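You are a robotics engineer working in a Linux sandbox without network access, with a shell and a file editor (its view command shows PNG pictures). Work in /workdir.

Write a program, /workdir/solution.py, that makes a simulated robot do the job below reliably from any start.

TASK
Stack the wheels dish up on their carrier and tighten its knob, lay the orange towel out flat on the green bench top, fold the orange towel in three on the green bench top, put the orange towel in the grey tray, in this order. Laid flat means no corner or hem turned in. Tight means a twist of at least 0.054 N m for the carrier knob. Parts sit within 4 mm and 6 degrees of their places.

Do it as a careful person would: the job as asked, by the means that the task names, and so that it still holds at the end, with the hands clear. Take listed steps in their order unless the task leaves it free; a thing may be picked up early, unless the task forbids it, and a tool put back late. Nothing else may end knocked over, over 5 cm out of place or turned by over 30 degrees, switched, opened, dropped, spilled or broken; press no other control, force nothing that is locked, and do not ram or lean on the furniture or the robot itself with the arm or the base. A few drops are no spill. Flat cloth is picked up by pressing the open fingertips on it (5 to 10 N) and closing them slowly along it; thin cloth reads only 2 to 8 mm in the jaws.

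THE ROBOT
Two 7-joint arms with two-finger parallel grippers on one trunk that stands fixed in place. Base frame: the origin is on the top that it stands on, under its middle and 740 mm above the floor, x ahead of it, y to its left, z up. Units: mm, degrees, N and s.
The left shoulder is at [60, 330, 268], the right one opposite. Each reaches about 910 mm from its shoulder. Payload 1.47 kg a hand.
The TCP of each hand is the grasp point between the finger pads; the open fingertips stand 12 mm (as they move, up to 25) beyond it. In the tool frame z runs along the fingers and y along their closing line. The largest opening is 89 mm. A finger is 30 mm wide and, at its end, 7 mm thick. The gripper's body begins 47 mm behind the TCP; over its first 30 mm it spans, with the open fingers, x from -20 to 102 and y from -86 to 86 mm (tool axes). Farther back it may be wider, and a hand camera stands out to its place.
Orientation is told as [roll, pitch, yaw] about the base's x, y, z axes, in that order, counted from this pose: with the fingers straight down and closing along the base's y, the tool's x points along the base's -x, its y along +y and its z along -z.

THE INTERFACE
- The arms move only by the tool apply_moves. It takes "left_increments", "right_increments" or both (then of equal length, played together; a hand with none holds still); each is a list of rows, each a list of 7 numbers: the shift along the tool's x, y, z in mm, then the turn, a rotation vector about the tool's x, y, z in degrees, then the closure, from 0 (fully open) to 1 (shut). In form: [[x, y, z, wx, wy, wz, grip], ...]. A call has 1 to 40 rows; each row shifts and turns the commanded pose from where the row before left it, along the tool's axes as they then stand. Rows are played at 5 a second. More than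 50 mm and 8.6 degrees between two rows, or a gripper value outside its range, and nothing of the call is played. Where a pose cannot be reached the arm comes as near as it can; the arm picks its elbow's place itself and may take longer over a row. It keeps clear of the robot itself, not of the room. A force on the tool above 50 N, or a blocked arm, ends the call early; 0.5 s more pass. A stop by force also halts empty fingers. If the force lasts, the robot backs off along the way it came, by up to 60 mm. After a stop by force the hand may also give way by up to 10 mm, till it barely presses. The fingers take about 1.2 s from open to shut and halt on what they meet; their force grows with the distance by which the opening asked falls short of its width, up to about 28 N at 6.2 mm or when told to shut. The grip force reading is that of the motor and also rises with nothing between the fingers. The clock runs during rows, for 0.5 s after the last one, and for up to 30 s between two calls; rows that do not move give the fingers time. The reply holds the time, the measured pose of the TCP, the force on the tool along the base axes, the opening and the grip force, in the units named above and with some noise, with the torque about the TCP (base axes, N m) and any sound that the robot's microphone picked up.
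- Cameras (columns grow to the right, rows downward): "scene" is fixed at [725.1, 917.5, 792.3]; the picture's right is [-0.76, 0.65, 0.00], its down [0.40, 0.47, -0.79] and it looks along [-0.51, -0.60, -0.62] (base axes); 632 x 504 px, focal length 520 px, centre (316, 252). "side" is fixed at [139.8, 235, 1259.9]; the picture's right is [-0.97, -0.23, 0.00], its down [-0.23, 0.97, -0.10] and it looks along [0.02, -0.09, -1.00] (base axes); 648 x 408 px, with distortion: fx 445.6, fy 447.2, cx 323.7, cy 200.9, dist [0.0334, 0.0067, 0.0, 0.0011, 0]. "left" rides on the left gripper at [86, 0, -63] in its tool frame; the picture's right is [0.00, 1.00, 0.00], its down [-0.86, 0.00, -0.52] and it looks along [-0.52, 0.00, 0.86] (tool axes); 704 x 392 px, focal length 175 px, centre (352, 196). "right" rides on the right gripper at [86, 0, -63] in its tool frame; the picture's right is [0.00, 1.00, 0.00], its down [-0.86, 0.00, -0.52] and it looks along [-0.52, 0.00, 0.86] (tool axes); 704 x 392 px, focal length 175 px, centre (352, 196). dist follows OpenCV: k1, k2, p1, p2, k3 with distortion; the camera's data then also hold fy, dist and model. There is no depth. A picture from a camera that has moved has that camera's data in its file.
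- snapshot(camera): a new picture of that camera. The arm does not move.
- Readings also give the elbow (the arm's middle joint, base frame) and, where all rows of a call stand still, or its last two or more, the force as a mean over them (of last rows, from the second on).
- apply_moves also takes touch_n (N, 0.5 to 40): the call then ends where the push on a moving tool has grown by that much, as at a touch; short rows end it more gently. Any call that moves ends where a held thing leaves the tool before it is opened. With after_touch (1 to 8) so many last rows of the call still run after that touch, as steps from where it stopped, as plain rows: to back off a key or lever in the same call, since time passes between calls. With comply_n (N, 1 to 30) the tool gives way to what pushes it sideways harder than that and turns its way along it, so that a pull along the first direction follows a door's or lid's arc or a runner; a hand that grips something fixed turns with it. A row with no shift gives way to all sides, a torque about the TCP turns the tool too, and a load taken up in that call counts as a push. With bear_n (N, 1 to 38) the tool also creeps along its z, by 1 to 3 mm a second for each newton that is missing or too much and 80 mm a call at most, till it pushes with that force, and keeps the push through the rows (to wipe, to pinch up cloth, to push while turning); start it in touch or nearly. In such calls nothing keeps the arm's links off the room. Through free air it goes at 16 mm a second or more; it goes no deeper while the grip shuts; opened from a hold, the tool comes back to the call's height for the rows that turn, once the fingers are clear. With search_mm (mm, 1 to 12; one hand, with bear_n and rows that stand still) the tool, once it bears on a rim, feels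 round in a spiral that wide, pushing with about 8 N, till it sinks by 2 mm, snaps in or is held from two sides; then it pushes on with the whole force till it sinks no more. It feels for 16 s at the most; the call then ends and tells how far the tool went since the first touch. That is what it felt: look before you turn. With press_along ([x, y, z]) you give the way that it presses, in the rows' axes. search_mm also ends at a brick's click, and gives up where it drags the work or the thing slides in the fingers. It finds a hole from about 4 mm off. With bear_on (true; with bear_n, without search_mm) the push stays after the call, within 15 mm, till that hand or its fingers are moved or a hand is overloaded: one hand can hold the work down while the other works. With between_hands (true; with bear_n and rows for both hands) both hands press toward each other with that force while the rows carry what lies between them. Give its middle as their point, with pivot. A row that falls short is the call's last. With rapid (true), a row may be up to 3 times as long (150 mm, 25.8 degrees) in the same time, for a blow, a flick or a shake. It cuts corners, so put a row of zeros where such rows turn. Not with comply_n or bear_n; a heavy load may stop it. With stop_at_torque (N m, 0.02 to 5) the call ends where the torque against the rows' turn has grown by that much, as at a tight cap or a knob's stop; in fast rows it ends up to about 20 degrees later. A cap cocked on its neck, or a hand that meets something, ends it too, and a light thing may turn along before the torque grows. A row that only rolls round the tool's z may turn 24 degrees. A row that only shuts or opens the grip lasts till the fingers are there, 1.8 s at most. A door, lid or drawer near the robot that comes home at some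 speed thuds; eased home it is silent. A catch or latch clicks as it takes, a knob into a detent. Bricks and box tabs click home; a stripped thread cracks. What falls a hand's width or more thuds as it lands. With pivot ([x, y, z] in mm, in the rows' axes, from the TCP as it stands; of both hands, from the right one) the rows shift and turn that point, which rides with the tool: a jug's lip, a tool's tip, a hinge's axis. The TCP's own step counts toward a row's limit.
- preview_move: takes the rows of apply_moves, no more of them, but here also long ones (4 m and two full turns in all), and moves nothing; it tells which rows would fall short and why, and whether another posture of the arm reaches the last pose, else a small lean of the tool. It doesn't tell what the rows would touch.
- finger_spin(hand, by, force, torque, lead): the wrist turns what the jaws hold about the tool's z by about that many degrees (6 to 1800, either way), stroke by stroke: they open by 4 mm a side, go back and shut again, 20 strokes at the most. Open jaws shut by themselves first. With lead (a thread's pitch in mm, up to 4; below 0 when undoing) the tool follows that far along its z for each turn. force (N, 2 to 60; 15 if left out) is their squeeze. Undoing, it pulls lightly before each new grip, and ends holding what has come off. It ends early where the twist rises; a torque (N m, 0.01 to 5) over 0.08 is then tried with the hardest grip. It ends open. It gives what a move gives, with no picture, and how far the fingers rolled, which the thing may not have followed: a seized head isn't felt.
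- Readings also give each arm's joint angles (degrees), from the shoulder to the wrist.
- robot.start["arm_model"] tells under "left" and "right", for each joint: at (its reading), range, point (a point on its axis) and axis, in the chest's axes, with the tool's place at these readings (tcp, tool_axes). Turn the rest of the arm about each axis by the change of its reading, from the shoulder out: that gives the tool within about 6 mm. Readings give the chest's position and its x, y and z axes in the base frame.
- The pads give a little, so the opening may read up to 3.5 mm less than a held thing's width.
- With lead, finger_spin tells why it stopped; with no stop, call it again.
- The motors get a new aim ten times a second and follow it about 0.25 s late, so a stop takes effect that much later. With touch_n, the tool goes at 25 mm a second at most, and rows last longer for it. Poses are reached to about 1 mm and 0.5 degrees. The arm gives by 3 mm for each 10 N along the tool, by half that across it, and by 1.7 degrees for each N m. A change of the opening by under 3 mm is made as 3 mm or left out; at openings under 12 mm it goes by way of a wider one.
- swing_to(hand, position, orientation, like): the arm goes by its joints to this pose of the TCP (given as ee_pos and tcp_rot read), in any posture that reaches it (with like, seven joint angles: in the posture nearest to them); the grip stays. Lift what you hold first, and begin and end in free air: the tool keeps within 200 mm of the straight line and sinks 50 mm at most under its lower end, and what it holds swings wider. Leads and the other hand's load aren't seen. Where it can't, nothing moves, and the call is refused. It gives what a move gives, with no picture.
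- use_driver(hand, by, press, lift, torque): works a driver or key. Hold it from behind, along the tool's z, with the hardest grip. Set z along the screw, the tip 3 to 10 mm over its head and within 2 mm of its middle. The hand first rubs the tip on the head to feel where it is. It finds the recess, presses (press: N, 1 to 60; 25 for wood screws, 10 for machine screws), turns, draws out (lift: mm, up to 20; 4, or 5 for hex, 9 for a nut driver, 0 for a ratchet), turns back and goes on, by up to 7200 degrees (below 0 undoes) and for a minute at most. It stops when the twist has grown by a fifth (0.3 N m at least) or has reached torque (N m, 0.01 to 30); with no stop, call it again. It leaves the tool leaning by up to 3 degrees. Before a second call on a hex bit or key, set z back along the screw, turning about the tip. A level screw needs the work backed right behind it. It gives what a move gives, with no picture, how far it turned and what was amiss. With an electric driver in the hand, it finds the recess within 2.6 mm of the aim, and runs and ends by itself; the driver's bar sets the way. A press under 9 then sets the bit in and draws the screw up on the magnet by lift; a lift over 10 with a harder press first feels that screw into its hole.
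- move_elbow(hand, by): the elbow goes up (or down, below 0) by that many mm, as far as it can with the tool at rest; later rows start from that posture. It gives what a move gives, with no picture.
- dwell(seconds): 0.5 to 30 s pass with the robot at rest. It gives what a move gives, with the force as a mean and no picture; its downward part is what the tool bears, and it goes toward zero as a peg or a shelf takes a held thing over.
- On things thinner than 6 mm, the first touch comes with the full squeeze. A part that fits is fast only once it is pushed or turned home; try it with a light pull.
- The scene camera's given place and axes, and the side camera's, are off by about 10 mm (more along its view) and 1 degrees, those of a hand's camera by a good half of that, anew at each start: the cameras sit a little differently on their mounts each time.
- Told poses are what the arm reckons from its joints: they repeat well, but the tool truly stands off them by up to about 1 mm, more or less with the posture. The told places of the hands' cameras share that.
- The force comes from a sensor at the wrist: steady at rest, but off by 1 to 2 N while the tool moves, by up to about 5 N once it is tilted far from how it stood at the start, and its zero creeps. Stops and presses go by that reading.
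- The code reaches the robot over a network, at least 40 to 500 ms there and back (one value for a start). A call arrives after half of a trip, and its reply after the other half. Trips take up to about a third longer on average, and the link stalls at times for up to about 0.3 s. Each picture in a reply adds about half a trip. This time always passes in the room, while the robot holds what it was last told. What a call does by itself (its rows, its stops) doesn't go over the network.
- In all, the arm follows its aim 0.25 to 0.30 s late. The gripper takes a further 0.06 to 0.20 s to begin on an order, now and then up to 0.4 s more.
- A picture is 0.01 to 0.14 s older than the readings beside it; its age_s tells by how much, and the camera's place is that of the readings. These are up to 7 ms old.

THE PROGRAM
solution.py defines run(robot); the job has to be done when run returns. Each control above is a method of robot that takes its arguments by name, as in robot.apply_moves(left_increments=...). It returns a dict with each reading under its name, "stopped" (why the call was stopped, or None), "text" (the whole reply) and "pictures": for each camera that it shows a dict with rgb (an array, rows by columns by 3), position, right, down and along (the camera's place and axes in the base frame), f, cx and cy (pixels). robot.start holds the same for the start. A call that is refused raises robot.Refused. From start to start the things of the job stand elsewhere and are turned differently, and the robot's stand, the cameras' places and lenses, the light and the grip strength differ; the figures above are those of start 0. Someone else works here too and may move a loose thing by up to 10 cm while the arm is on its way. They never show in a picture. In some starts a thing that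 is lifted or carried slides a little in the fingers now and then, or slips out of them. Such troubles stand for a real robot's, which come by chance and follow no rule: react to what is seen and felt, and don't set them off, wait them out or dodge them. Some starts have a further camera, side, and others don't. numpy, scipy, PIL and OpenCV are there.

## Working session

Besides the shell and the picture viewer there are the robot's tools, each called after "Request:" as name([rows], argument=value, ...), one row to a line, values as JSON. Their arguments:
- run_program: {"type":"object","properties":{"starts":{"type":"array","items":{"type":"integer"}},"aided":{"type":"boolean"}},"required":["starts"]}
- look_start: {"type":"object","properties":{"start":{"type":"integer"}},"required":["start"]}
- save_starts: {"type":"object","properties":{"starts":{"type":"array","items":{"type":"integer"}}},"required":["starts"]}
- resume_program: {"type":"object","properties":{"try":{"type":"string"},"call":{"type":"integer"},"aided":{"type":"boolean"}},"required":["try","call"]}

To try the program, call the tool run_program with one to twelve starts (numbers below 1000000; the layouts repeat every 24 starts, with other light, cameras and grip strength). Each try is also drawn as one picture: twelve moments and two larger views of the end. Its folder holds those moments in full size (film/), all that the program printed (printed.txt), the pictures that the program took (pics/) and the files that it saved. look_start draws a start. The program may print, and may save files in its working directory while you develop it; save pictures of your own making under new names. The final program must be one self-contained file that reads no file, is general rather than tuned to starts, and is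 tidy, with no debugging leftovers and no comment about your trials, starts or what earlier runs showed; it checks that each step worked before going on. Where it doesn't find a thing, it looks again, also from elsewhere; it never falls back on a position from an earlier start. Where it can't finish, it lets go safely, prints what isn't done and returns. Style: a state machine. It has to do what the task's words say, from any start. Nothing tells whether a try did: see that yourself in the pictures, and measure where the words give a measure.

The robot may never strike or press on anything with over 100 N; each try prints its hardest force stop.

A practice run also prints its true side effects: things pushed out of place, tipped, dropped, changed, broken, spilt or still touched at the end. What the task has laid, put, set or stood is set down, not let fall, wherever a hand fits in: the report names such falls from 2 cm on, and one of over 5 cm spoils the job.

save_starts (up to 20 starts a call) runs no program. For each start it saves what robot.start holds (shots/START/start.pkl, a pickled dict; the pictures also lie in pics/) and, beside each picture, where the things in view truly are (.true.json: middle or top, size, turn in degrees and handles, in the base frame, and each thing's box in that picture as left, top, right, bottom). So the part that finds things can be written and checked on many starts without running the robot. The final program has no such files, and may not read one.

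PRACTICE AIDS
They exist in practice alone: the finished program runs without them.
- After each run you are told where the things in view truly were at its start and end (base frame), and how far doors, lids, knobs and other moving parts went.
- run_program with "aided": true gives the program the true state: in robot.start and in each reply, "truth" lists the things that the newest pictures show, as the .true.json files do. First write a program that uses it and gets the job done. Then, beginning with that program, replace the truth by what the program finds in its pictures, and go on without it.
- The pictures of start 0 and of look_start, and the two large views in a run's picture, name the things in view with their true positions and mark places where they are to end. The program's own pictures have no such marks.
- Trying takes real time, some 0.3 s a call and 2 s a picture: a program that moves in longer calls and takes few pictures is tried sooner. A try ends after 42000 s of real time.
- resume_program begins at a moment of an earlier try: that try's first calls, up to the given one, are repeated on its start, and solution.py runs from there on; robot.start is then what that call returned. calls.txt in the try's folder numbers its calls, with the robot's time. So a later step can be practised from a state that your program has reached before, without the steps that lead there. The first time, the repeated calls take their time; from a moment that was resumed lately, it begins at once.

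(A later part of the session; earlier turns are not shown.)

```bash
cd /workdir; cat src/f_towel.py
```

```text
# --------------------------------------------------------------------------------- the towel

CREASE_AT = 115.0  # a third of the towel's length, less what the bends take up
STRIP_HANG = 240.0  # of the folded towel, held by one end
SCOOPS = ((10.0, 62.0), (-25.0, 52.0), (-20.0, 66.0), (20.0, 56.0), (-20.0, 58.0))  # twist and opening, tried in turn
MOST_DRAGS, FLAT_WITHIN, FOLD_SLACK = 4, 3.0, 30.0
ROUNDING = 8.5  # the bluntness that even a flat corner may show

# The two corners of a short hem, the bluntness of the worse, and by how many mm the hem misses lying flat (below 0 where it does).
Hem = namedtuple("Hem", "left right bluntness flaw")

# A way to lay the hanging towel down: its merit, the place and direction, and the stations that lead there and lay it.
Lay = namedtuple("Lay", "merit site way there down")


def corner_hold(corner, line):
    """A hold just inside the corner, across whichever of its sides runs more nearly along the line."""
    turn = min((wrap(bearing(arm) - line, 180.0) for arm in corner.arms), key=abs)
    return Hold(corner.point + corner.inward * (17.0 if corner.merit > 0.6 else 23.0), line + turn)


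def pair_merit(outline, one, two):
    """How much two corners look like the ends of one short hem."""
    line, apart = two.point - one.point, length(two.point - one.point)
    aimed = [max(arm @ unit(way * line) for arm in corner.arms) for corner, way in ((one, 1), (two, -1))]
    steps = (one.index - two.index) % len(outline.points)
    run = Outline.STEP * min(steps, len(outline.points) - steps)
    whole = math.exp(-((apart - TOWEL_WIDTH) / 14.0) ** 2 - ((run - apart) / 25.0) ** 2)
    return (one.merit + two.merit + 0.4 * sum(aimed) + whole
            - max(run - 290.0, 0.0) / 70.0 - max(170.0 - run, 0.0) / 50.0 - max(apart - 275.0, 0.0) / 100.0)


def outer_side(middle, hem, centre):
    """The turn from the bearing of a hem to the direction that leads away from the cloth's centre."""
    return math.copysign(90.0, wrap(bearing(middle - centre) - hem))


def ends_of(oblong):
    """The middles of the two short sides, by their bearings."""
    return {end: oblong.centre + compass(end) * oblong.length / 2 for end in (oblong.angle, oblong.angle + 180.0)}


def lift_stations(station, middle, hang):
    """Stations that draw a lying cloth up over its middle without dragging it."""
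    return [np.array([*(station[:2] + part * (middle - station[:2])), z, station[3], 0.94 * station[4]])
            for part, z in ((0.0, station[2] + 35.0), (0.3, 0.55 * hang), (1.0, hang + 10.0))]


def fold_shifts(way, travel):
    """Shifts that carry a crease `travel` along the way, high enough to lift the trailing layer off the rest."""
    return [np.array([*(compass(way) * run), z]) for run, z in (
        (5.0, 25.0), (50.0, 60.0), (110.0, 92.0), (travel - 74.0, 80.0), (travel - 39.0, 57.0), (travel - 12.0, 27.0), (travel, 8.0))]


class TowelWork:
    """The states that lay the towel out, fold it and put it in the tray."""

    def __init__(self, cell):
        self.cell, self.arms = cell, cell.arms
        self.outline = self.shape = self.clasp = None
        self.lay_side = self.drag_way = self.bluntness = 0.0
        self.drags = self.scoops = 0
        self.open_lifts = 0  # how often the towel was lifted though it lay open
        self.leeway = -15.0  # grows with each lift of the open towel: lifts crease it, till a small flaw is the lesser evil
        self.ways_tried = []  # of laying down what the hands hold
        self.spreads = []  # how much of the towel lay open at each lift by two corners
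        self.flaws = []  # by how much it missed lying flat, each time since it was laid down
        self.next_hem = np.zeros(2)  # the direction of the hem by which it is best lifted
        self.was_held_lengthwise = self.lies_flat = self.was_flat = self.is_pleated = self.is_stowed = False

    # Sensing.

    def see_towel(self):
        cell = self.cell
        if cell.towel is None:
            raise Setback("the towel is not in view")
        long_way = self.shape.angle if self.shape else 0.0
        size = (TOWEL_WIDTH, TOWEL_LENGTH / 3) if self.is_pleated else (TOWEL_LENGTH, TOWEL_WIDTH)
        for z in (245.0, 300.0):
            view = cell.look_down_on(oblong_corners(Oblong(cell.towel, long_way, *size), -30.0), z)
            self.outline = Outline(view, cell.towel, cell.floor(cell.towel) + (6.0 if self.is_pleated else 2.0))
            moved = length(self.outline.box.centre - cell.towel)
            cell.towel, long_way = self.outline.box[:2]
            if self.outline.is_whole and moved < 90.0:
                break
        self.shape = self.outline.box
        cell.notice_moves(view)
        print("DEV outline", np.round([*cell.towel, *self.outline.box[1:], self.outline.area / 910.0]), self.outline.is_whole)

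    def see_hem(self, way):
        """The short hem on that side, from right above it, where a raised edge does not look longer."""
        box = self.shape
        strip = Oblong(box.centre + compass(way) * box.length / 2, way, 0.0, box.width)
        outline = Outline(self.cell.look_down_on(oblong_corners(strip, -30.0), 170.0, ahead=75.0), box.centre)
        left, right = outline.tip(way + 45.0), outline.tip(way - 45.0)
        bluntness = max(outline.bluntness(way + 45.0), outline.bluntness(way - 45.0))
        flaws = (TOWEL_WIDTH - 14.0 - length(left - right), outline.shortfalls(left, right).max() - 7.0,
                 bluntness - ROUNDING, -3.0 - self.cell.clearance(resampled([left, right], 20)).min())
        print("DEV hem", round(way), np.round(flaws))
        return Hem(left, right, bluntness, max(flaws))

    def spread(self):
        """The share of the towel's area that its outline covers."""
        return self.outline.area / (TOWEL_LENGTH * TOWEL_WIDTH)

    def is_spread(self):
        """Whether the towel is nearly all open, and nearly all on the free bench."""
        return (self.spread() > 0.85 and -24.0 < self.shape.width - TOWEL_WIDTH < 36.0
                and self.cell.clearance(self.outline.points).min() > -25.0)

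    def is_flat(self):
        """Whether all four sides are full and all four corners square. If not, the worse hem is to trail or hang."""
        ahead, behind = self.see_hem(self.drag_way), self.see_hem(self.drag_way + 180.0)
        side_flaw = TOWEL_LENGTH - 14.0 - min(length(ahead.left - behind.right), length(ahead.right - behind.left))
        self.flaws.append(max(ahead.flaw, behind.flaw, side_flaw))
        print("DEV flat", np.round([length(ahead.left - behind.right), length(ahead.right - behind.left)]), round(self.flaws[-1], 1))
        if ahead.flaw > max(behind.flaw, 0.0):
            self.drag_way += 180.0
        self.next_hem, self.bluntness = compass(self.drag_way), max(ahead.bluntness, behind.bluntness)
        return self.flaws[-1] < FLAT_WITHIN * (self.drags > 1) + max(self.leeway, 0.0)

    def is_folded(self):
        """Whether the outline is that of the towel folded in three."""
        box = self.outline.box
        print("DEV shape", np.round(box[2:]), round(self.outline.area / (box.length * box.width), 3))
        return (max(abs(box.length - TOWEL_WIDTH), abs(box.width - TOWEL_LENGTH / 3)) < FOLD_SLACK
                and self.outline.area > (box.length - 0.6 * FOLD_SLACK) * (box.width - 0.6 * FOLD_SLACK))

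    def lies_in_tray(self):
        return self.cell.tray is not None and tray_outline(self.cell.tray).gap(self.outline.points).max() < 6.0

    def may_lay_again(self):
        return any(map(self.arms.holds, HANDS)) and len(self.ways_tried) < 4

    def may_stow_again(self):
        return self.may_lay_again() and self.clasp.is_holding()

    # Planning.

    def is_worth_smoothing(self):
        """Whether the towel lies open, and has no gross flaw or turned-in corner that the last drag left as it was."""
        is_stubborn = (len(self.flaws) > 1 and abs(self.flaws[-1] - self.flaws[-2]) < 6.0
                       and (self.flaws[-1] > 10.0 or self.bluntness > ROUNDING + FLAT_WITHIN))
        return self.is_spread() and self.drags < MOST_DRAGS and not is_stubborn and not self.was_held_lengthwise

    def idle_lifts(self):
        """How many lifts in a row have not opened the towel any further."""
        gains = [spread > max(self.spreads[:index], default=0.0) + 0.03 for index, spread in enumerate(self.spreads)]
        return gains[::-1].index(True)

    def corner_pairs(self):
        """(merit, clasp) for the pairs of corners that look most like the ends of a short hem."""
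        corners, centre, pairs = self.outline.corners(), self.cell.towel, []
        change, for_edge = 0.2 + 0.3 * min(self.idle_lifts() + len(self.flaws), 2), 0.5 * self.is_spread()
        for one, two in product(corners, corners):
            middle, line = (one.point + two.point) / 2, bearing(one.point - two.point)
            if length(one.point - two.point) > 140.0 and abs(wrap(line - 90.0)) < 108.0:
                merit = pair_merit(self.outline, one, two) + change * self.next_hem @ unit(middle - centre)
                pairs.append((merit + for_edge * (outer_side(middle, line, centre) > 0.0), corner_hold(one, line), corner_hold(two, line)))
        for merit, left, right in sorted(pairs, key=lambda pair: -pair[0])[:5]:
            yield merit, plan_clasp(self.cell, {"left": left, "right": right})

    def long_sides(self):
        """(merit, clasp) for the long sides. One that is turned in runs less straight, and falls open if it hangs."""
        box, outline = self.shape, self.outline
        for way in (box.angle + 90.0, box.angle - 90.0):
            bend = outline.shortfalls(outline.tip(way + 45.0), outline.tip(way - 45.0))[2:-2].std()
            for clasp in self.hem_clasps(Oblong(box.centre, way, box.width, box.length), way + 180.0, 16.0, (25.0, 45.0)):
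                yield 5.0 + 0.8 * self.next_hem @ compass(way) - 0.3 * min(bend, 4.0), clasp

    def choose_clasp(self):
        """A short hem; a long side where that has not helped; a single corner where nothing else has."""
        cell, idle, spread = self.cell, self.idle_lifts(), self.spread()
        options = [(0.5 * corner.merit, plan_clasp(cell, {hand: corner_hold(corner, bearing(corner.inward) + 90.0)}))
                   for corner in self.outline.corners() for hand in HANDS]
        options += [(-0.5, plan_clasp(cell, {hand: Hold(cell.towel, 90.0)})) for hand in HANDS]
        if idle < (2 if spread < 0.65 else 7):
            options += self.corner_pairs()
        if idle in (1, 2, 5) and 0.65 < spread < 0.94 and self.shape.length > TOWEL_LENGTH - 36.0:
            options += self.long_sides()
        print("DEV corners", idle, [(round(merit, 1), round(clasp.score)) for merit, clasp in options if len(clasp.holds) == 2])
        return max(options, key=lambda pair: pair[0] + 0.012 * pair[1].score + 0.03 * min(pair[1].score + 35.0, 0.0))[1]

    def inside_hem(self, point, inward, inset):
        """The point on the line through the given one that lies `inset` inside the outline."""
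        line = point + np.outer(np.arange(-20.0, 45.0), compass(inward))
        return next((place for place in line if self.outline.depth(place) >= 0.0), point) + inset * compass(inward)

    def hem_clasps(self, box, inward, inset, margins, onward=()):
        """Two-handed clasps of the hem from which `inward` leads over the cloth, each margin in from its ends."""
        middle = box.centre - compass(inward) * box.length / 2
        for hem in (hem for hem in (wrap(inward + 90.0), wrap(inward - 90.0)) if abs(wrap(hem - 90.0)) < 110.0):
            for margin in margins:
                ends = {hand: middle + SIDE[hand] * compass(hem) * (box.width / 2 - margin) for hand in HANDS}
                clasp = plan_clasp(self.cell, {hand: Hold(self.inside_hem(ends[hand], inward, inset), hem) for hand in HANDS}, onward)
                clasp.score -= 0.3 * (margin - margins[0])
                yield clasp

    def free_run(self, box, way, most):
        """How far, up to `most`, the towel can move this way and stay clear of things."""
        hem, runs = resampled(oblong_corners(box._replace(angle=way))[:2], 20), np.arange(5.0, most + 1.0, 5.0)
        least = min(14.0, self.cell.clearance(hem).min() - 3.0)
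        clear = self.cell.clearance(hem + runs[:, None, None] * compass(way)).min(1) > least
        return runs[np.logical_and.accumulate(clear)].max(initial=0.0)

    def doubt_of(self, way):
        """What speaks against laying the towel down along a way that has failed."""
        return 60.0 * sum(abs(wrap(way - tried)) < 15.0 for tried in self.ways_tried)

    def descents(self, site, way, hem):
        """(merit, stations) for bringing the towel down on the site: straight, or by way of the bench's front edge.

        The edge counts the more, the more often the open towel would not lie flat. Where this hold can't use it,
        a quarter turn lets the next one do so.
        """
        span, need = self.clasp.station[4], min(15.0 * self.open_lifts, 60.0)
        lay = lay_stations(site.centre, way, hem, span, site.length)
        if abs(way - hem - self.lay_side) > 1.0:
            yield -55.0, lay  # the other side up, which leaves the held hem folded over
            return
        yield need * (span > 0.0 and self.lay_side < 0.0 and abs(wrap(way)) > 82.0), lay
        if span and not self.ways_tried and abs(wrap(way - 180.0)) < 28.0:
            lane = self.cell.bench.lane(resampled(oblong_corners(site._replace(angle=way))[2:], 20), way + 180.0)
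            if self.cell.gap(lane).min() > 5.0:
                yield 12.0 + need, over_the_edge(lay, way, length(lane[-1, 0] - lane[0, 0]))

    def lay_options(self, site):
        """Every way to lay the hanging towel on the site, with a first guess at its merit. Room to drag it back counts."""
        clasp, (hem, span) = self.clasp, self.clasp.station[3:]
        ends = hem + wrap(site.angle + 90.0 - hem, 180.0) + np.array([-180.0, 0.0, 180.0])
        for end in ends[(np.abs(wrap(ends - 90.0)) < 112.0) & (np.abs(ends - hem) <= 180.0)] if span else ends:
            for way in (end + 90.0, end - 90.0):
                for beyond in {0.0, self.free_run(site, way, 45.0 - self.free_run(site, way + 180.0, 25.0))}:
                    for merit, down in self.descents(site._replace(centre=site.centre + beyond * compass(way)), way, end):
                        above = np.array([*site.centre, site.length + 50.0, end, span]) if span else down[0]
                        there = [*approach(clasp, clasp.station, above, site.length), above]
                        yield Lay(merit + 0.2 * beyond - self.doubt_of(way), site, way, there, down)

    def choose_lay(self):
        """The best lay; the arms' ease is weighed only for those that could still win."""
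        size = (TOWEL_WIDTH, TOWEL_LENGTH) if self.was_held_lengthwise else (TOWEL_LENGTH, TOWEL_WIDTH)
        lays = [lay._replace(merit=score + lay.merit) for score, site in lay_sites(self.cell, *size) for lay in self.lay_options(site)]
        best, choice = -math.inf, None
        for lay in sorted(lays, key=lambda lay: -lay.merit):
            if lay.merit > best:
                ease = self.clasp.plan([*lay.there, *lay.down])[0]
                best, choice = max((best, choice), (lay.merit + ease + 2.0 * min(ease + 8.0, 0.0), lay), key=lambda pair: pair[0])
        return choice

    def drag_option(self, way):
        """(run, clasp) for drawing the towel along this way by the hem on that side."""
        clasp = max(self.hem_clasps(self.shape, way + 180.0, 30.0, (30.0, 50.0)), key=lambda clasp: clasp.score)
        return clasp.slide_range(way, self.free_run(self.shape, way, 45.0)) * (clasp.score > -70.0), clasp

    def scoop_options(self, edges):
        """Every way to scoop at these edges, each given under its bearing from the strip."""
        return [Scoop(self.cell, hand, edges[end], end, side, *SCOOPS[self.scoops % len(SCOOPS)])
                for hand, end, side in product(HANDS, edges, (-1.0, 1.0))]

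    def stow_option(self, scoop, start, way):
        """(merit, stations to the tray, stations into it) for laying the hanging strip down along this way.

        Its tail is drawn over the tray's rim, which keeps it from tucking under. The fingertips stay
        just off the tray's floor, which they would drag along.
        """
        cell, way = self.cell, way - scoop.skew
        ahead = azimuth(scoop.hand, cell.tray.centre) - scoop.to_hem[scoop.hand]
        lay = lay_stations(cell.tray.centre + 7.0 * compass(way), way, ahead + wrap(way - ahead), 0.0, TOWEL_WIDTH, scoop.gathered, 56.0)
        lay[:, 2] += np.where(lay[:, 2] > 20.0, TRAY_HEIGHT, TRAY_FLOOR + 2.0)
        lay = np.insert(lay, -1, raised(lay[-1], 7.0), axis=0)
        there = [*approach(scoop, start, lay[0], STRIP_HANG), raised(lay[0], 20.0)]
        cramped = (0.1 * max(-cell.bench.margin(lay[0]), 0.0) + 0.5 * max(110.0 - length(lay[0, :2] - cell.carrier), 0.0)
                   + 0.25 * max(115.0 - min(post.gap(lay[0]) for post in TRUNK + PEDESTALS), 0.0))
        return scoop.plan([start, *there, *lay])[0] - cramped - 0.02 * abs(lay[0, 3] - start[3]), there, lay

    def stow_way(self, scoop):
        """(merit, way) of the better direction in which to lay the strip into the tray."""
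        start, angle = lift_stations(scoop.station, self.shape.centre, STRIP_HANG)[-1], self.cell.tray.angle
        return max((self.stow_option(scoop, start, way)[0] - self.doubt_of(way), way) for way in (angle, angle + 180.0))

    # States.

    def check_towel(self):
        self.see_towel()
        self.is_pleated = self.is_pleated and self.is_folded()
        self.is_stowed, self.ways_tried = self.is_pleated and self.lies_in_tray(), []
        if self.is_pleated:
            return State.DONE if self.is_stowed else State.SCOOP_TOWEL
        self.drag_way += wrap(self.shape.angle - self.drag_way, 180.0)
        self.lies_flat = self.is_spread() and self.is_flat()
        if self.lies_flat and self.drags:
            return State.FOLD_TOWEL
        return State.SMOOTH_TOWEL if self.is_worth_smoothing() else State.LIFT_TOWEL

    def lift_towel(self):
        """Lift the towel by its corners and let it hang out. It is to land the same side up."""
        self.open_lifts += self.is_spread()
        self.leeway += self.is_spread() * (12.0 if self.was_flat else 3.0)
        has_collapsed = self.spread() < max(self.spreads, default=0.0) - 0.2
        self.spreads = self.spreads * (not has_collapsed) + [self.spread()]
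        clasp = self.clasp = self.choose_clasp()
        self.spreads *= len(clasp.holds) == 2
        self.lay_side = outer_side(clasp.station[:2], clasp.station[3], self.cell.towel)
        if not clasp.take(self.outline):
            return State.CHECK_TOWEL
        clasp.carry(lift_stations(clasp.station, self.cell.towel, TOWEL_LENGTH))
        if len(clasp.holds) == 2:
            clasp.stretch()
        if not clasp.is_holding():
            raise Setback("the towel slipped out")
        return State.LAY_TOWEL

    def regain_towel(self):
        """Go on from where the hands stand; one that has lost its grip opens and goes to wait at the side."""
        for hand in self.clasp.holds:
            if not self.arms.holds(hand):
                self.arms.grip(hand, PINCH_OPENING)
        self.clasp = self.clasp.remaining()
        if len(self.clasp.holds) == 1:
            self.cell.go(self.clasp.poses)
        return State.LAY_TOWEL

    def lay_towel(self):
        """Bring the hanging towel over a free place, shake it out if both hands hold it, and lay it down."""
        clasp = self.clasp
        self.was_held_lengthwise = clasp.station[4] > TOWEL_WIDTH
        _, site, way, there, down = self.choose_lay()
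        self.ways_tried.append(way)
        print("DEV site", np.round([*site.centre, site.angle, self.clasp.station[4]]))
        print("DEV side", "same" if abs(way - down[-1][3] - self.lay_side) < 1 else "flip", round(way), "edge" if len(down) == 8 else "plain", round(_))
        clasp.carry(there)
        if len(clasp.holds) == 2:
            clasp.shake()
        clasp.carry(down)
        clasp.let_go()
        self.cell.towel, self.shape, self.next_hem = site.centre, site, compass(way + 180.0)
        self.drag_way, self.drags, self.flaws = way + 180.0, 0, []
        return State.CHECK_TOWEL

    def smooth_towel(self):
        """Draw the towel along the bench by one hem, under the fingertips, so that the rest pulls straight."""
        way = self.drag_way
        run, clasp = self.drag_option(way)
        if run < 25.0 and not self.lies_flat and self.drag_option(way + 180.0)[0] > run:
            way += 180.0
            run, clasp = self.drag_option(way)
        print("DEV drag", round(way), run, round(clasp.score))
        self.drags += 1
        if run < 15.0:
            return State.FOLD_TOWEL if self.lies_flat or self.flaws[-1] < FLAT_WITHIN else State.LIFT_TOWEL
        if clasp.press(self.outline, 16.0, 4.5):
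            clasp.slide(run * compass(way))
        return State.CHECK_TOWEL

    def fold_towel(self):
        """Pinch up a crease a third of the way along and carry it to the far hem, which pleats the towel in three."""
        shape, options, self.scoops = self.shape, [], 0
        self.was_flat = self.was_flat or self.flaws[-1] < FLAT_WITHIN
        for way in (shape.angle, shape.angle + 180.0):
            strip = Oblong(shape.centre + compass(way) * TOWEL_LENGTH / 3, way + 90.0, TOWEL_WIDTH, TOWEL_LENGTH / 3)
            in_reach = max(scoop.score for scoop in self.scoop_options(ends_of(strip)))
            shifts = fold_shifts(way, shape.length - CREASE_AT - 12.0)
            for clasp in self.hem_clasps(shape, way, CREASE_AT, (25.0, 45.0, 60.0), shifts[2::2]):
                clasp.wrists, stations = Clasp.UNTWISTED, [shifted(clasp.station, by) for by in shifts]
                options.append((clasp.score + clasp.plan(stations)[0] + 0.5 * in_reach, clasp, stations, strip))
        _, clasp, stations, strip = max(options, key=lambda option: option[0])
        print("DEV fold", round(strip.angle - 90), round(clasp.score), round(clasp.station[4]))
        if clasp.take(self.outline):
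            clasp.carry(stations, step=16.0)
            clasp.let_go()
            self.cell.towel, self.shape, self.is_pleated = strip.centre, strip, True
            self.leeway = max(self.leeway, 0.0)
        return State.CHECK_TOWEL

    def scoop_towel(self):
        """Take the folded towel by one end and let it hang."""
        cell, shape = self.cell, self.shape
        if not self.scoops:
            cell.look_at_tray()
        edges = {end: self.inside_hem(edge, end + 180.0, 0.0) for end, edge in ends_of(shape).items()}
        scoop = self.clasp = max(self.scoop_options(edges), key=lambda scoop: scoop.score + self.stow_way(scoop)[0])
        print("DEV stow", scoop.hand, round(scoop.station[3]), round(scoop.score), np.round(self.stow_way(scoop)))
        self.scoops += 1
        if not scoop.take(self.outline):
            return State.CHECK_TOWEL
        high = lift_stations(scoop.station, shape.centre, STRIP_HANG)[1:]
        scoop.go_on_from_here()
        scoop.carry(high, step=24.0)
        if not scoop.is_holding():
            raise Setback("a layer of the towel slipped out")
        return State.STOW_TOWEL

    def stow_towel(self):
        """Bring the hanging strip to the tray, see that the tray is still there, and lay the strip into it."""
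        cell, scoop = self.cell, self.clasp
        scoop.go_on_from_here()
        way = self.stow_way(scoop)[1]
        self.ways_tried.append(way)
        scoop.carry(self.stow_option(scoop, scoop.station, way)[1])
        cell.notice_moves(cell.look(scoop.hand))
        way += wrap(cell.tray.angle - way, 180.0)
        scoop.carry(self.stow_option(scoop, scoop.station, way)[2], step=20.0)
        scoop.let_go(lean=scoop.poses[scoop.hand][4:])
        cell.towel = cell.tray.centre
        return State.CHECK_TRAY

    def check_tray(self):
        cell = self.cell
        self.outline = Outline(cell.look_at_tray(), cell.towel, TRAY_FLOOR + 6.0)
        self.is_stowed = self.is_folded() and self.lies_in_tray()
        print("DEV outline", np.round([*self.outline.box.centre, *self.outline.box[1:], self.outline.area / 910.0]), self.is_stowed)
        return State.DONE if self.is_stowed else State.CHECK_TOWEL
```

```bash
cd /workdir; cat src/e_cloth.py
```

```text
# ---------------------------------------------------------------------------- handling cloth

TIP = (0.0, 0.0, tip_length(0.0))
PINCH_OPENING, PINCH_FORCE = 34.0, 6.5
GIVE = 0.3  # of the arm, in mm for each N
FIRM_PINCH = 1.8  # in the jaws; with less, they have only the tip of a bend, which slips out
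SCOOP_TRIAL = (25.0, 65.0)  # how far a scooped end is drawn back and up, to see that it all comes along

# Where a hand pinches the cloth, and the bearing of the hem there, from the right hand to the left.
Hold = namedtuple("Hold", "point hem")

# A station is [x, y, z, bearing, span]: the middle between the fingertips that hold a hem, the
# bearing from the right hand to the left, and their distance, which is 0 for a single hand.


def pinch_options(hand, hold, floor, blocks, onward):
    """The best poses, with their scores, in which the fingers stand on the cloth and close across its hem.

    The hand is to have room there, above there, and after each of the `onward` shifts.
    """
    side, twist, tilt = (grid.ravel() for grid in np.meshgrid(
        (0.0, 180.0), np.arange(-60.0, 61.0, 15.0), np.arange(-30.0, 31.0, 7.5)))
    ahead = azimuth(hand, hold.point)
    heading = ahead + wrap(hold.hem + 90.0 - 90.0 * SIDE[hand] + side + twist - ahead)
    edge = TIP + np.outer(np.sign(tilt), (9.0, 0.0, 0.0))
    poses = pose_holding(at_height(hold.point, floor), edge, heading, compass(heading) * tilt[:, None])
    rooms = Body(hand, np.stack([poses, raised(poses, 60.0), *(shifted(poses, by) for by in onward)]), PINCH_OPENING).room(blocks)
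    scores = (np.minimum(rooms[:2].min(0) - 15.0, 0.0) + 10.0 * np.minimum(rooms[:2].min(0) - 3.0, 0.0)
              + 0.5 * np.minimum(rooms.min(0), 0.0) - 0.2 * np.abs(twist) - 0.4 * np.abs(tilt) - side / 45.0)
    best = np.argsort(-scores)[:30]
    return poses[best], scores[best]


def pinch_doubt(cell, point):
    """What speaks against a pinch here: the bench's edge, a rigid thing between the jaws, earlier misses."""
    straddled = PINCH_OPENING / 2 + 8.0 - min((block.gap(point) for block in cell.blocks()), default=math.inf)
    return 2.0 * max(18.0 - cell.bench.margin(point), 0.0) + 300.0 * (straddled > 0.0) + 15.0 * cell.misses_at(point) ** 2


def plan_clasp(cell, holds, onward=()):
    """The best clasp for these holds; its score is 0 at best."""
    options = {hand: pinch_options(hand, hold, cell.floor(hold.point), cell.blocks(), onward) for hand, hold in holds.items()}
    doubt = sum(pinch_doubt(cell, hold.point) for hold in holds.values())
    if len(holds) == 1:
        (hand, (poses, scores)), = options.items()
        return Clasp(cell, holds, {hand: poses[0]}, scores[0] - doubt)
    (left, left_scores), (right, right_scores) = options["left"], options["right"]
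    gaps = Body("left", left[:, None], PINCH_OPENING).gap_to(Body("right", right[None], PINCH_OPENING))
    scores = left_scores[:, None] + right_scores + 2.0 * np.minimum(gaps + 8.0, 0.0)
    row, column = np.unravel_index(scores.argmax(), scores.shape)
    return Clasp(cell, holds, {"left": left[row], "right": right[column]}, scores.max() - doubt)


def cheapest_chain(costs, options, start):
    """The index of one option for each step, so that their costs and the changes between them are least."""
    changes = 0.004 * length(options[:, None] - options) ** 2
    total, came_from = costs[0] + 0.004 * length(options - start) ** 2, []
    for cost in costs[1:]:
        sums = total[:, None] + changes
        came_from.append(sums.argmin(0))
        total = sums.min(0) + cost
    chain = [total.argmin()]
    for links in reversed(came_from):
        chain.append(links[chain[-1]])
    return chain[::-1]


def closely_spaced(stations, step=45.0):
    """The stations after the first, with more between those that lie far apart."""
    stations = np.asarray(stations, float)
    counts = np.ceil(np.abs(np.diff(stations, axis=0) * [1, 1, 1, 3, 0.5]).max(1) / step + 1e-6).astype(int)
    return np.concatenate([resampled(stations[index:index + 2], count + 1)[1:] for index, count in enumerate(counts)])


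class Clasp:
    """One hand or both holding a hem."""

    WRISTS = np.array([(twist, x, y) for twist in range(-75, 76, 25) for x in range(-48, 49, 12)
                       for y in range(-48, 49, 12) if math.hypot(x, y) < 55], float)
    UNTWISTED = WRISTS[WRISTS[:, 0] == 0.0]
    LEAST_SPAN = WRIST_SPAN[0]

    def __init__(self, cell, holds, poses, score=0.0):
        self.cell, self.arms, self.holds, self.poses, self.score = cell, cell.arms, holds, dict(poses), score
        self.wrists = self.WRISTS  # the twists and leans to choose from while carrying
        tips = np.array([point_on(poses[hand], TIP) for hand in HANDS if hand in poses])
        line = tips[0, :2] - tips[-1, :2]
        hem = bearing(line) if len(holds) == 2 else next(iter(holds.values())).hem
        self.station = np.array([*tips.mean(0), hem, length(line)])
        self.to_hem = {hand: poses[hand][3] - hem - wrap(hold.hem - hem) for hand, hold in holds.items()}

    def plan(self, stations):
        """(score, path of each hand) through the stations, with the wrists turned aside no more than needed."""
        stations = closely_spaced([self.station, *stations])
        steps, twists, leans = np.arange(len(stations)), self.wrists[:, 0], self.wrists[:, 1:]
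        unease = 0.05 * np.abs(twists) + (0.06 + 0.3 * (stations[:, 2:3] < 40.0)) * length(leans)
        poses, bodies, rooms, paths, scores = {}, {}, {}, {}, {}
        for hand in self.holds:
            tips = stations[:, :3] + np.pad(SIDE[hand] * stations[:, 4:] / 2 * compass(stations[:, 3]), ((0, 0), (0, 1)))
            poses[hand] = pose_holding(tips[:, None], TIP, stations[:, 3:4] + self.to_hem[hand] + twists, leans)
            bodies[hand] = Body(hand, poses[hand], PINCH_OPENING)
            rooms[hand] = np.minimum(bodies[hand].room(self.cell.blocks()), bodies[hand].span - self.LEAST_SPAN)
        for hand in (2 * list(self.holds))[:2 * len(self.holds) - 1]:
            room, start = rooms[hand], self.poses[hand][3:] - (self.station[3] + self.to_hem[hand], 0.0, 0.0)
            if OTHER[hand] in paths:
                other = Body(OTHER[hand], paths[OTHER[hand]][:, None], PINCH_OPENING)
                room = np.minimum(room, bodies[hand].gap_to(other) + 10.0)
            chain = cheapest_chain(unease + np.maximum(12.0 - room, 0.0), self.wrists, start)
            paths[hand] = poses[hand][steps, chain]
            scores[hand] = min(room[steps, chain].min() - 8.0, 0.0) - unease[steps, chain].mean()
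        return sum(scores.values()), paths

    def carry(self, stations, step=28.0):
        score, paths = self.plan(stations)
        print("DEV carry", round(score, 1), np.round(stations[-1]))
        if score < -70.0:
            raise Setback("there is no clear way for the towel")
        if len(paths) == 1:
            self.cell.make_way(*next(iter(paths.items())))
        stopped = self.arms.follow(paths, step=step)
        if stopped or any(length(self.arms.pose(hand) - path[-1]) > 22.0 for hand, path in paths.items()):
            raise Setback(stopped or "an arm fell short with the towel")
        self.station, self.poses = np.array(stations[-1], float), {hand: path[-1] for hand, path in paths.items()}

    def shift(self, *shifts, **how):
        """Move the hands alike, by each of the shifts from where they are."""
        return self.arms.follow({hand: [shifted(self.arms.aim[hand], by) for by in shifts] for hand in self.holds}, **how)

    def is_holding(self):
        return all(self.arms.holds(hand) for hand in self.holds)

    def press(self, outline, opening, force):
        """Set the fingertips on the cloth; tell whether it still lay there."""
        cell, arms, misses = self.cell, self.arms, self.cell.missed_pinches
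        cell.missed_pinches = misses + [hold.point for hold in self.holds.values()]  # until the hands have got there
        cell.go({hand: raised(pose, 60.0) for hand, pose in self.poses.items()}, opening=opening)
        hand = next(iter(self.holds))
        if not outline.is_still_in(cell.look(hand), self.holds[hand].point):
            return False
        arms.aim.update({hand: arms.pose(hand) for hand in self.holds})
        stopped = arms.follow({hand: [raised(pose, 24.0), pose] for hand, pose in self.poses.items()}, step=(18.0, 4.0))
        if stopped:
            raise Setback(stopped)
        self.bear_down(force)
        cell.missed_pinches = misses
        print("DEV pinch", [pose.round() for pose in self.poses.values()])
        return True

    def bear_down(self, force):
        arms = self.arms
        for _ in range(5):
            lack = {hand: force - arms.force(hand)[2] for hand in self.holds}
            if max(map(abs, lack.values())) < 2.0:
                break
            arms.follow({hand: [raised(arms.aim[hand], -GIVE * lack[hand])] for hand in self.holds})

    def take(self, outline):
        """Press the open fingertips on the cloth and close them; tell whether every hand has it firmly."""
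        if not self.press(outline, PINCH_OPENING, PINCH_FORCE):
            return False
        self.shift(*[(0.0, 0.0)] * 5, opening=[*np.linspace(PINCH_OPENING, 14.0, 4)[1:], 0.0, 0.0])
        print("DEV widths", [self.arms.width(hand) for hand in self.holds])
        misses = [hold.point for hand, hold in self.holds.items() if self.arms.width(hand) < FIRM_PINCH]
        if misses:
            self.cell.missed_pinches += misses
            self.let_go()
        return not misses

    def slide_range(self, way, most):
        """How far, up to `most`, the hands have room to slide this way."""
        runs = np.arange(0.0, most + 1.0, 5.0)
        shifts = np.pad(np.outer(runs, compass(way)), ((0, 0), (0, 4)))
        room = np.min([Body(hand, pose + shifts, 16.0).room(self.cell.blocks()) for hand, pose in self.poses.items()], axis=0)
        return runs[np.logical_and.accumulate(room >= min(room[0], 3.0))].max()

    def slide(self, by):
        """Slide the fingertips along the bench, parting a little, and lift them off."""
        apart = 4.0 * compass(self.station[3])
        goals = {hand: [shifted(self.arms.aim[hand], by + SIDE[hand] * apart)] for hand in self.holds}
        self.arms.follow(goals, step=5.0, touch_n=20.0)
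        self.shift((0.0, 0.0), (0.0, 0.0, 70.0), step=20.0)

    def shake(self):
        """Shake the hanging cloth to and fro, so that its folds and curls fly open, and let it come to rest."""
        ends = [self.slide_range(way, 70.0) * compass(way) for way in self.station[3] + np.array([90.0, -90.0])]
        stopped = self.shift(*ends * 6, *[(0.0, 0.0)] * 8, step=145.0, rapid=True)
        print("DEV shake", [round(length(end)) for end in ends], [self.arms.width(hand) for hand in self.holds])
        if stopped or not self.is_holding():
            raise Setback(stopped or "the towel slipped out")

    def stretch(self):
        """Part the hands until the hem between them is just taut."""
        arms, outward = self.arms, compass(self.station[3]) / 2
        arms.follow({hand: [shifted(arms.aim[hand], SIDE[hand] * outward * (TOWEL_LENGTH - self.station[4]))] for hand in HANDS},
                    step=3.0, touch_n=2.0)
        self.poses = dict(arms.aim)
        self.station[4] = length(point_on(self.poses["left"], TIP) - point_on(self.poses["right"], TIP)) - 4.0

    def let_go(self):
        self.shift((0.0, 0.0), (0.0, 0.0), (0.0, 0.0, 70.0), opening=PINCH_OPENING, step=25.0)

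    def remaining(self):
        """The clasp of those hands that still hold the cloth, as they stand now."""
        arms = self.arms
        poses = {hand: arms.aim[hand] for hand in self.holds if arms.holds(hand)}
        return Clasp(self.cell, {hand: Hold(pose[:2], pose[3] - self.to_hem[hand]) for hand, pose in poses.items()}, poses)


class Scoop(Clasp):
    """One hand taking all layers at the end of a folded strip: the inner finger pins them down, and the
    outer one sweeps in along the bench from beyond their edge."""

    WRISTS = Clasp.UNTWISTED
    LEAST_SPAN = WRIST_SPAN[0] + 65.0  # sweeping the end out again may bring the wrist that much nearer
    ALL_LAYERS = (5.2, 8.7)  # in the jaws; with more, a loop props them and the lower layers fall out
    SETTLING = (0.55, 1.0)  # by which the jaws close further once the layers hang; beyond that, one has slipped out

    def __init__(self, cell, hand, edge, end, side, twist, opening):
        """`end` is the bearing from the strip to its `edge`; `side` tells which finger is the inner one."""
        self.hand, self.edge, self.side, self.opening, outward = hand, edge, side, opening, compass(end + twist)
        self.skew = 0.42 * twist - 3.0  # the strip lands askew: by its weave, and as a twisted scoop ends off its middle
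        self.step_down = 2.8 if cell.floor(edge) else 4.0  # to the outer fingertip, which must not drag the tray
        beyond = edge + (4.0 + 15.0 * abs(compass(twist)[1])) * compass(end)
        pin = at_height(beyond - opening * outward, cell.floor(edge) + 3.0)
        self.gathered = (edge - pin[:2]) @ compass(end)
        heading = azimuth(hand, pin) + wrap(end + twist - 90.0 * side - azimuth(hand, pin))
        pose = pose_holding(pin, self.inner_tip(opening), heading, self.dip(opening) * outward)
        room = Body(hand, np.stack([pose, raised(pose, 60.0)]), opening).room(cell.blocks()).min()
        score = min(room - 15.0, 0.0) + 10.0 * min(room - 3.0, cell.bench.margin(beyond) - 18.0, 0.0)
        super().__init__(cell, {hand: Hold(edge, end)}, {hand: pose}, score - 15.0 * cell.misses_at(edge) ** 2)
        self.station[:3] = pin

    def inner_tip(self, opening):
        return 0.0, self.side * opening / 2, tip_length(opening)

    def dip(self, opening):
        """The lean that keeps the outer fingertip on the bench while the inner one stands on the layers."""
        return min(math.degrees(self.step_down / (opening + 7.0)), 8.0)

    def sweep(self, openings, lean=(0.0, 0.0)):
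        """Move the jaws through these openings with the inner fingertip at rest."""
        aim = self.arms.aim[self.hand]
        pin, outward = point_on(aim, self.inner_tip(max(self.arms.opening[self.hand], 7.0))), compass(aim[3] + 90.0 * self.side)
        poses = [pose_holding(pin, self.inner_tip(width), aim[3], lean + self.dip(width) * outward) for width in np.maximum(openings, 7.0)]
        self.arms.move(self.hand, *poses, opening=openings)

    def is_holding(self):
        return self.arms.holds(self.hand) and self.ALL_LAYERS[0] < self.arms.width(self.hand) < self.ALL_LAYERS[1]

    def take(self, outline):
        """Scoop the end up and lift it a little; put it back unless all its layers come along."""
        if not self.press(outline, self.opening, 7.0):
            return False
        self.sweep([*np.arange(self.opening - 4.0, 13.0, -4.0), 0.0, 0.0])
        shut = self.poses[self.hand] = self.arms.aim[self.hand]
        width = self.arms.width(self.hand)
        print("DEV scoop", self.arms.width(self.hand))
        if self.is_holding() and width > self.ALL_LAYERS[0] + self.SETTLING[0]:
            self.shift((*(-SCOOP_TRIAL[0] * compass(self.station[3])), SCOOP_TRIAL[1]), step=16.0)
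            print("DEV scoop", self.arms.width(self.hand))
            if self.is_holding() and width - self.arms.width(self.hand) < self.SETTLING[1] and not self.left_a_layer():
                return True
        self.arms.move(self.hand, raised(shut, 2.0), step=16.0)
        self.let_go(self.opening + 8.0)
        return False

    def go_on_from_here(self):
        pose = self.poses[self.hand] = self.arms.aim[self.hand]
        self.station = np.array([*point_on(pose, TIP), pose[3] - self.to_hem[self.hand], 0.0])

    def left_a_layer(self):
        """Whether cloth still lies on the bench where the lifted end was."""
        view = self.cell.look(self.hand)
        places = self.edge + turned(level_grid((-14.0, -40.0), (-5.0, 41.0), 4.0, 0.0).reshape(-1, 3)[:, :2], self.station[3])
        points = np.column_stack([places, np.full(len(places), self.cell.floor(self.edge))])
        print("DEV left", view.sample(view.towel_mask(), points, 0.0).mean().round(2), self.cell.robot.n)
        return view.sample(view.towel_mask(), points, 0.0).mean() > 0.8

    def let_go(self, opening=54.0, lean=(0.0, 0.0)):
        """Sweep the gathered end out flat again and lift the fingers off."""
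        self.sweep([*np.arange(16.0, opening, 8.0), opening], lean)
        self.shift((0.0, 0.0, 70.0), step=25.0)


def lay_stations(centre, way, hem, span, hang, gathered=27.0, drag=24.0):
    """Stations that lay a hanging cloth down round the centre, the hands going the given way.

    So much of its length is `gathered` in the jaws, and by `drag` it is drawn along once it lies.
    """
    profile = np.array([(0.0, 1.08, drag + 36.0), (0.0, 1.01, drag + 30.0), (0.21, 0.9, drag), (0.36, 0.8, drag), (0.6, 0.6, drag),
                        (0.78, 0.42, drag), (0.93, 0.18, drag), (1.0, 0.06, 24.0), (1.0, 0.012, 0.0)])
    laid, hanging, still_to_drag = profile.T
    places = centre + np.outer(laid * (hang - gathered) - still_to_drag - hang / 2, compass(way))
    return np.column_stack([places, hanging * (hang - gathered), np.broadcast_to((hem, span), places.shape)])


def over_the_edge(lay, way, brink):
    """The same lay, begun with the cloth's tail hung over the bench's edge, `brink` behind the tail's place.

    The edge strips open whatever is tucked under at the tail.
    """
    hang, end = lay[1, 2], lay[-1]
    profile = np.array([(-45.0, hang + 45.0), (-45.0, hang - 100.0), (60.0, hang - 130.0), (0.55 * hang, 0.4 * hang), (0.85 * hang, 0.2 * hang)])
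    places = end[:2] + np.outer(profile[:, 0] - hang - brink, compass(way))
    return np.vstack([np.column_stack([places, profile[:, 1], np.broadcast_to(end[3:], places.shape)]), raised(lay[-2], 20.0), lay[-2:]])


def approach(clasp, start, goal, hang):
    """Stations that bring a hanging cloth from one station to above another, clear of tray and carrier.
    A single hand goes round its shoulder, at a distance that keeps the elbow off the wall."""
    stations = resampled([start, goal], 9)
    if len(clasp.holds) == 1:
        hand, = clasp.holds
        angle, reach = resampled([(azimuth(hand, end), length(end[:2] - SHOULDER[hand][:2])) for end in (start, goal)], 9).T
        stations[1:-1, :2] = (SHOULDER[hand][:2] + compass(angle) * np.maximum(reach, 330.0)[:, None])[1:-1]
    near = [Block(station[:2], 0.0, 0.0, (station[4] / 2 + 45.0, 45.0), station[3]).gap(clasp.cell.carrier) < WHEEL_RADIUS
            for station in stations]
    stations[1:-1, 2] = hang + np.where(np.convolve(near, np.ones(5), "same")[1:-1] > 0, STACK_TOP, TRAY_HEIGHT)
    climb = stations[1, 2] - start[2]
    return [raised(start, climb / 2)] * int(climb > 20.0) + list(stations[1:-1:2])


def lay_sites(cell, hang, span):
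    """(score, site): the best free place to lay the towel in each of several ranges of directions,
    clear of things and with its corners in easy reach."""
    pitch, sites = 5.0, []
    grid = level_grid((-50.0, -560.0), (600.0, 620.0), pitch, 0.0)[..., :2]
    clearance, around = cell.clearance(grid).astype(np.float32), level_grid((-210, -210), (211, 211), pitch, 0.0)
    for angle in np.arange(-80.0, 96.0, 5.0):
        shape = Block((0.0, 0.0), 0.0, 0.0, (hang / 2, span / 2), angle).gap(around) < pitch / 2
        free = cv2.erode(clearance, shape.astype(np.uint8), borderValue=-100.0)
        score = (0.6 * np.minimum(free, 50.0) + 2.5 * np.minimum(free, 18.0) - 0.1 * abs(angle)
                 - 0.01 * length(grid - cell.towel) - 0.003 * np.maximum(np.abs(grid[..., 1]) - 270.0, 0.0) ** 2)
        for hand, corner in zip(2 * HANDS, oblong_corners(Oblong(0.0, angle, hang, span), 15.0)):
            own, other, trunk, carrier = (length(grid + corner - place[:2]) for place in (
                SHOULDER[hand], SHOULDER[OTHER[hand]], np.zeros(2), cell.carrier))
            strains = (260.0 - own, own - 620.0, 240.0 - other, 170.0 - trunk, 150.0 - carrier)
            score -= 0.003 * sum(np.maximum(strain, 0.0) ** 2 for strain in strains)
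        sites.append((score.max(), Oblong(grid.reshape(-1, 2)[score.argmax()], angle, hang, span)))
    return [max((pair for pair in sites if first <= pair[1].angle <= last), key=lambda pair: pair[0])
            for first, last in ((-80, -30), (-25, -10), (-5, 5), (10, 25), (30, 80), (85, 95))]
```

```bash
cd /workdir; cat dev/dry.py; cat dev/fake.py | head -150; cat src/z_run.py
```

```text
import sys; sys.path.insert(0,'/workdir/dev')
from fakebot import *
KEEP={k:v for k,v in vars(S.TowelWork).items() if callable(v)}
V=json.load(open('/workdir/tmp/towelviews.json'))
for st in map(int,sys.argv[2:]):
    if 'X' in os.environ:
        for k,v in KEEP.items(): setattr(S.TowelWork,k,v)
        os.environ['ST']=str(st); S._os=os; exec(open(os.environ['X']).read(),S.__dict__)
    c=truth_cell(st); c.wheels=[]; c.knob=None; c.stacked=4; F=Fake(c,c.robot.start); c.robot=c.arms.robot=F; T=S.TowelWork(c); log=[]
    S.print=(lambda *a:print(*a)) if sys.argv[1]=='v' else (lambda *a:log.append(a[1]) if a[0]=='DEV carry' else log.append('D%d/%d'%a[2:]) if a[0]=='DEV drag' else log.append('F%d/%d/%d'%a[1:4]) if a[0]=='DEV fold' else log.append('S'+' '.join(map(str,a[1:]))) if a[0]=='DEV stow' else log.append(a[1]) if a[0]=='DEV side' else None)
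    _p=S.print
    def _q(*a,_p=_p,F=F):
        if a[0]=='DEV side': F.edge=a[3]=='edge'
        _p(*a)
    S.print=_q
    F.poly=S.Outline(S.View(pic(V[str(st)])),c.towel).points if str(st) in V else np.array([t for t in c.truth if 'towel' in t['name']][0]['corners'])[:,:2]
    state=S.State.CHECK_TOWEL; R=lambda o:S.oblong_corners(o,1.5)[[0,2,3,1]]; t0=time.time()
    for k in range(40):
        F.state=state.name
        try: new=getattr(T,state.name.lower())()
        except S.NoWay as e: log.append('NOWAY'); state=S.State.CHECK_TOWEL; continue
        except S.Setback as e:
            print(st,state.name,e); tb=e.__traceback__
            while tb.tb_next: tb=tb.tb_next
            L=tb.tb_frame.f_locals
            if 'late' in L:
                print('WHY',c.arms.aim,L['goals'],{h:round(v[0]) for h,v in L['late'].items()},{h:round(v[0]) for h,v in L.get('early',{}).items()})
                for h,v in {**L['late'],**L.get('early',{})}.items(): b=S.Body(h,v[1],L['wide'][h]); print(h,b.room(c.blocks()).round(),b.gap_to(L['now'][S.OTHER[h]]).round())
            break
        if state.name=='LAY_TOWEL':
            F.poly=R(S.Oblong(T.shape.centre,T.shape.angle+90,357.,255.)) if T.was_held_lengthwise else R(T.shape._replace(length=357.,width=255.))
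            F.long=getattr(F,'long',0) or (T.was_held_lengthwise)
            if 'FLAP' in os.environ and not F.long: F.poly=R(T.shape._replace(length=357.,width=205.))
            if 'BLUNT' in os.environ:
                way=T.drag_way+180; P=S.oblong_corners(T.shape._replace(angle=way,length=357.,width=255.),1.5)[[0,2,3,1]]
                if not hasattr(F,'bad'): F.bad=0
                else: F.bad=1 if F.bad is not None and not F.edge else None
                if F.bad is not None: i=F.bad; P=np.vstack([P[:i],P[i]+36*S.unit(P[i-1]-P[i]),P[i]+36*S.unit(P[(i+1)%4]-P[i]),P[i+1:]])
                F.poly=P
            log.append('[%d@%d w%d%s]'%(T.clasp.station[4],T.shape.angle,S.wrap(T.drag_way+180),' EDGE'*F.edge))
        if state.name=='FOLD_TOWEL': F.poly=R(S.Oblong(c.towel,T.shape.angle,258,119))
        if state.name=='STOW_TOWEL': F.poly=R(S.Oblong(c.tray.centre,c.tray.angle,255,119))
        state=new
        if state.name=='DONE' or 'FLAP' in os.environ and state.name=='FOLD_TOWEL': break
    print(st,state.name,k,'calls',F.n,'elbows',getattr(F,'el',0),'t %.0f cpu %.0f'%(F.t,time.time()-t0),' '.join(map(str,log)),F.warn or '',flush=True)
"""kinematic stand-in for offline planner checks"""
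import sys; sys.path.insert(0,'/workdir/dev')
from devlib import *
S=load()
def truth_cell(s):
    d=pickle.load(open(f'/workdir/shots/{s}/start.pkl','rb')); L=layout(s)
    class R: start=d; Refused=RuntimeError; n=0
    c=S.Cell(R)
    T=lambda n:[t for t in L if t['name']==n and 'centre' in t]
    P=lambda t:np.array(t['centre'][:2])
    c.wheels=[P(t) for t in T('dish wheel')]; c.knob=P(T('carrier knob')[0]); c.carrier=P(T('wheel carrier')[0]); c.towel=P(T('orange towel')[0])
    t=T('grey tray')[0]; c.tray=S.Fit(P(t),S.wrap(t['yaw']+90,180),0,1)
    b=[t for t in L if t['name']=='green bench top'][0]; y=b['top'][1]
    B=S.Bench.__new__(S.Bench); B.corners=np.array([[535,y-645],[535,y+645],[-175,y+645],[-175,y-645.]]); B.inward=S.turned(S.unit(np.roll(B.corners,-1,0)-B.corners),90.); B.low,B.high=B.corners.min(0),B.corners.max(0); c.bench=B
    c.truth=L
    return c


# ----------------------------------------------------------------------------- state machine

TIME_LIMIT = 4500.0  # s; then the robot gives up
MOST_VISITS = {State.FREE_HANDS: 20, State.RETRIEVE_WHEEL: 10, State.SET_ASIDE: 14, State.TURN_OVER: 14, State.TAKE_OFF_WHEEL: 6, State.TIGHTEN_KNOB: 6,
               State.LIFT_TOWEL: 36, State.LAY_TOWEL: 60, State.SMOOTH_TOWEL: 60, State.SCOOP_TOWEL: 30, State.CHECK_TOWEL: 150}
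TAKING_HOLD = (State.LIFT_TOWEL, State.SMOOTH_TOWEL, State.FOLD_TOWEL, State.SCOOP_TOWEL)


class Job:
    def __init__(self, robot):
        self.robot, self.cell = robot, Cell(robot)
        self.carrier, self.towel = CarrierWork(self.cell), TowelWork(self.cell)
        self.handlers = {
            State.SURVEY: self.survey,
            State.CHECK_CARRIER: self.carrier.check_carrier,
            State.RETRIEVE_WHEEL: self.carrier.retrieve_wheel,
            State.PICK_PART: self.carrier.pick_part,
            State.TURN_OVER: self.carrier.turn_over,
            State.SET_ASIDE: self.carrier.set_aside,
            State.BRING_OVER_ROD: self.carrier.bring_over_rod,
            State.THREAD_WHEEL: self.carrier.thread_wheel,
            State.TAKE_OFF_WHEEL: self.carrier.take_off_wheel,
            State.START_KNOB: self.carrier.start_knob,
            State.TIGHTEN_KNOB: self.carrier.tighten_knob,
            State.CHECK_TOWEL: self.towel.check_towel,
            State.LIFT_TOWEL: self.towel.lift_towel,
            State.REGAIN_TOWEL: self.towel.regain_towel,
            State.LAY_TOWEL: self.towel.lay_towel,
            State.SMOOTH_TOWEL: self.towel.smooth_towel,
            State.FOLD_TOWEL: self.towel.fold_towel,
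            State.SCOOP_TOWEL: self.towel.scoop_towel,
            State.STOW_TOWEL: self.towel.stow_towel,
            State.CHECK_TRAY: self.towel.check_tray,
            State.FREE_HANDS: self.free_hands,
        }

    def survey(self):
        self.cell.survey()
        if self.cell.carrier is None:
            raise Setback("the carrier is not in view")
        return State.CHECK_TOWEL if self.carrier.knob_is_tight else State.CHECK_CARRIER

    def free_hands(self):
        self.cell.free_hands()
        return State.SURVEY

    def step(self, state):
        """Run one state and return the next."""
        try:
            return self.handlers[state]()
        except (Setback, self.robot.Refused) as trouble:
            print(f"{state.name}: {trouble}")
            return self.recovery(state, trouble)

    def recovery(self, state, trouble):
        """The state that follows a setback."""
        if state is State.BRING_OVER_ROD and self.carrier.holds_part():
            return State.SET_ASIDE
        if state in (State.LIFT_TOWEL, State.LAY_TOWEL) and self.towel.may_lay_again():
            return State.REGAIN_TOWEL
        if state in (State.SCOOP_TOWEL, State.STOW_TOWEL) and self.towel.may_stow_again():
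            return State.STOW_TOWEL
        if state in TAKING_HOLD and isinstance(trouble, NoWay):
            return State.CHECK_TOWEL
        return State.FREE_HANDS

    def undone(self):
        steps = {"stack the wheels": self.cell.stacked == WHEEL_COUNT, "tighten the knob": self.carrier.knob_is_tight,
                 "lay the towel out flat": self.towel.was_flat, "fold the towel in three": self.towel.is_pleated,
                 "put the towel in the tray": self.towel.is_stowed}
        return [step for step, done in steps.items() if not done]

    def run(self):
        state, visits = State.SURVEY, Counter()
        while (state is not State.DONE and visits[state] < MOST_VISITS.get(state, 40)
               and (self.cell.arms.reading["clock"] < TIME_LIMIT or any(map(self.cell.arms.holds, HANDS)))):
            visits[state] += 1
            print("DEV", state.name, self.robot.n, self.cell.arms.reading["clock"], self.cell.stacked, self.cell.carrier)
            if state is State.CHECK_TOWEL and visits[state] == 1: print("DEV mounts", {h: m.round(3).tolist() for h, m in self.cell.hand_eye.mount.items()})
            state = self.step(state)
        try:
            self.cell.free_hands()
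            self.cell.park()
        except (Setback, self.robot.Refused) as trouble:
            print(f"The arms are not parked: {trouble}")
        print("Not done: " + ", ".join(self.undone()) if self.undone() else "The job is done.")


def run(robot):
    Job(robot).run()
```

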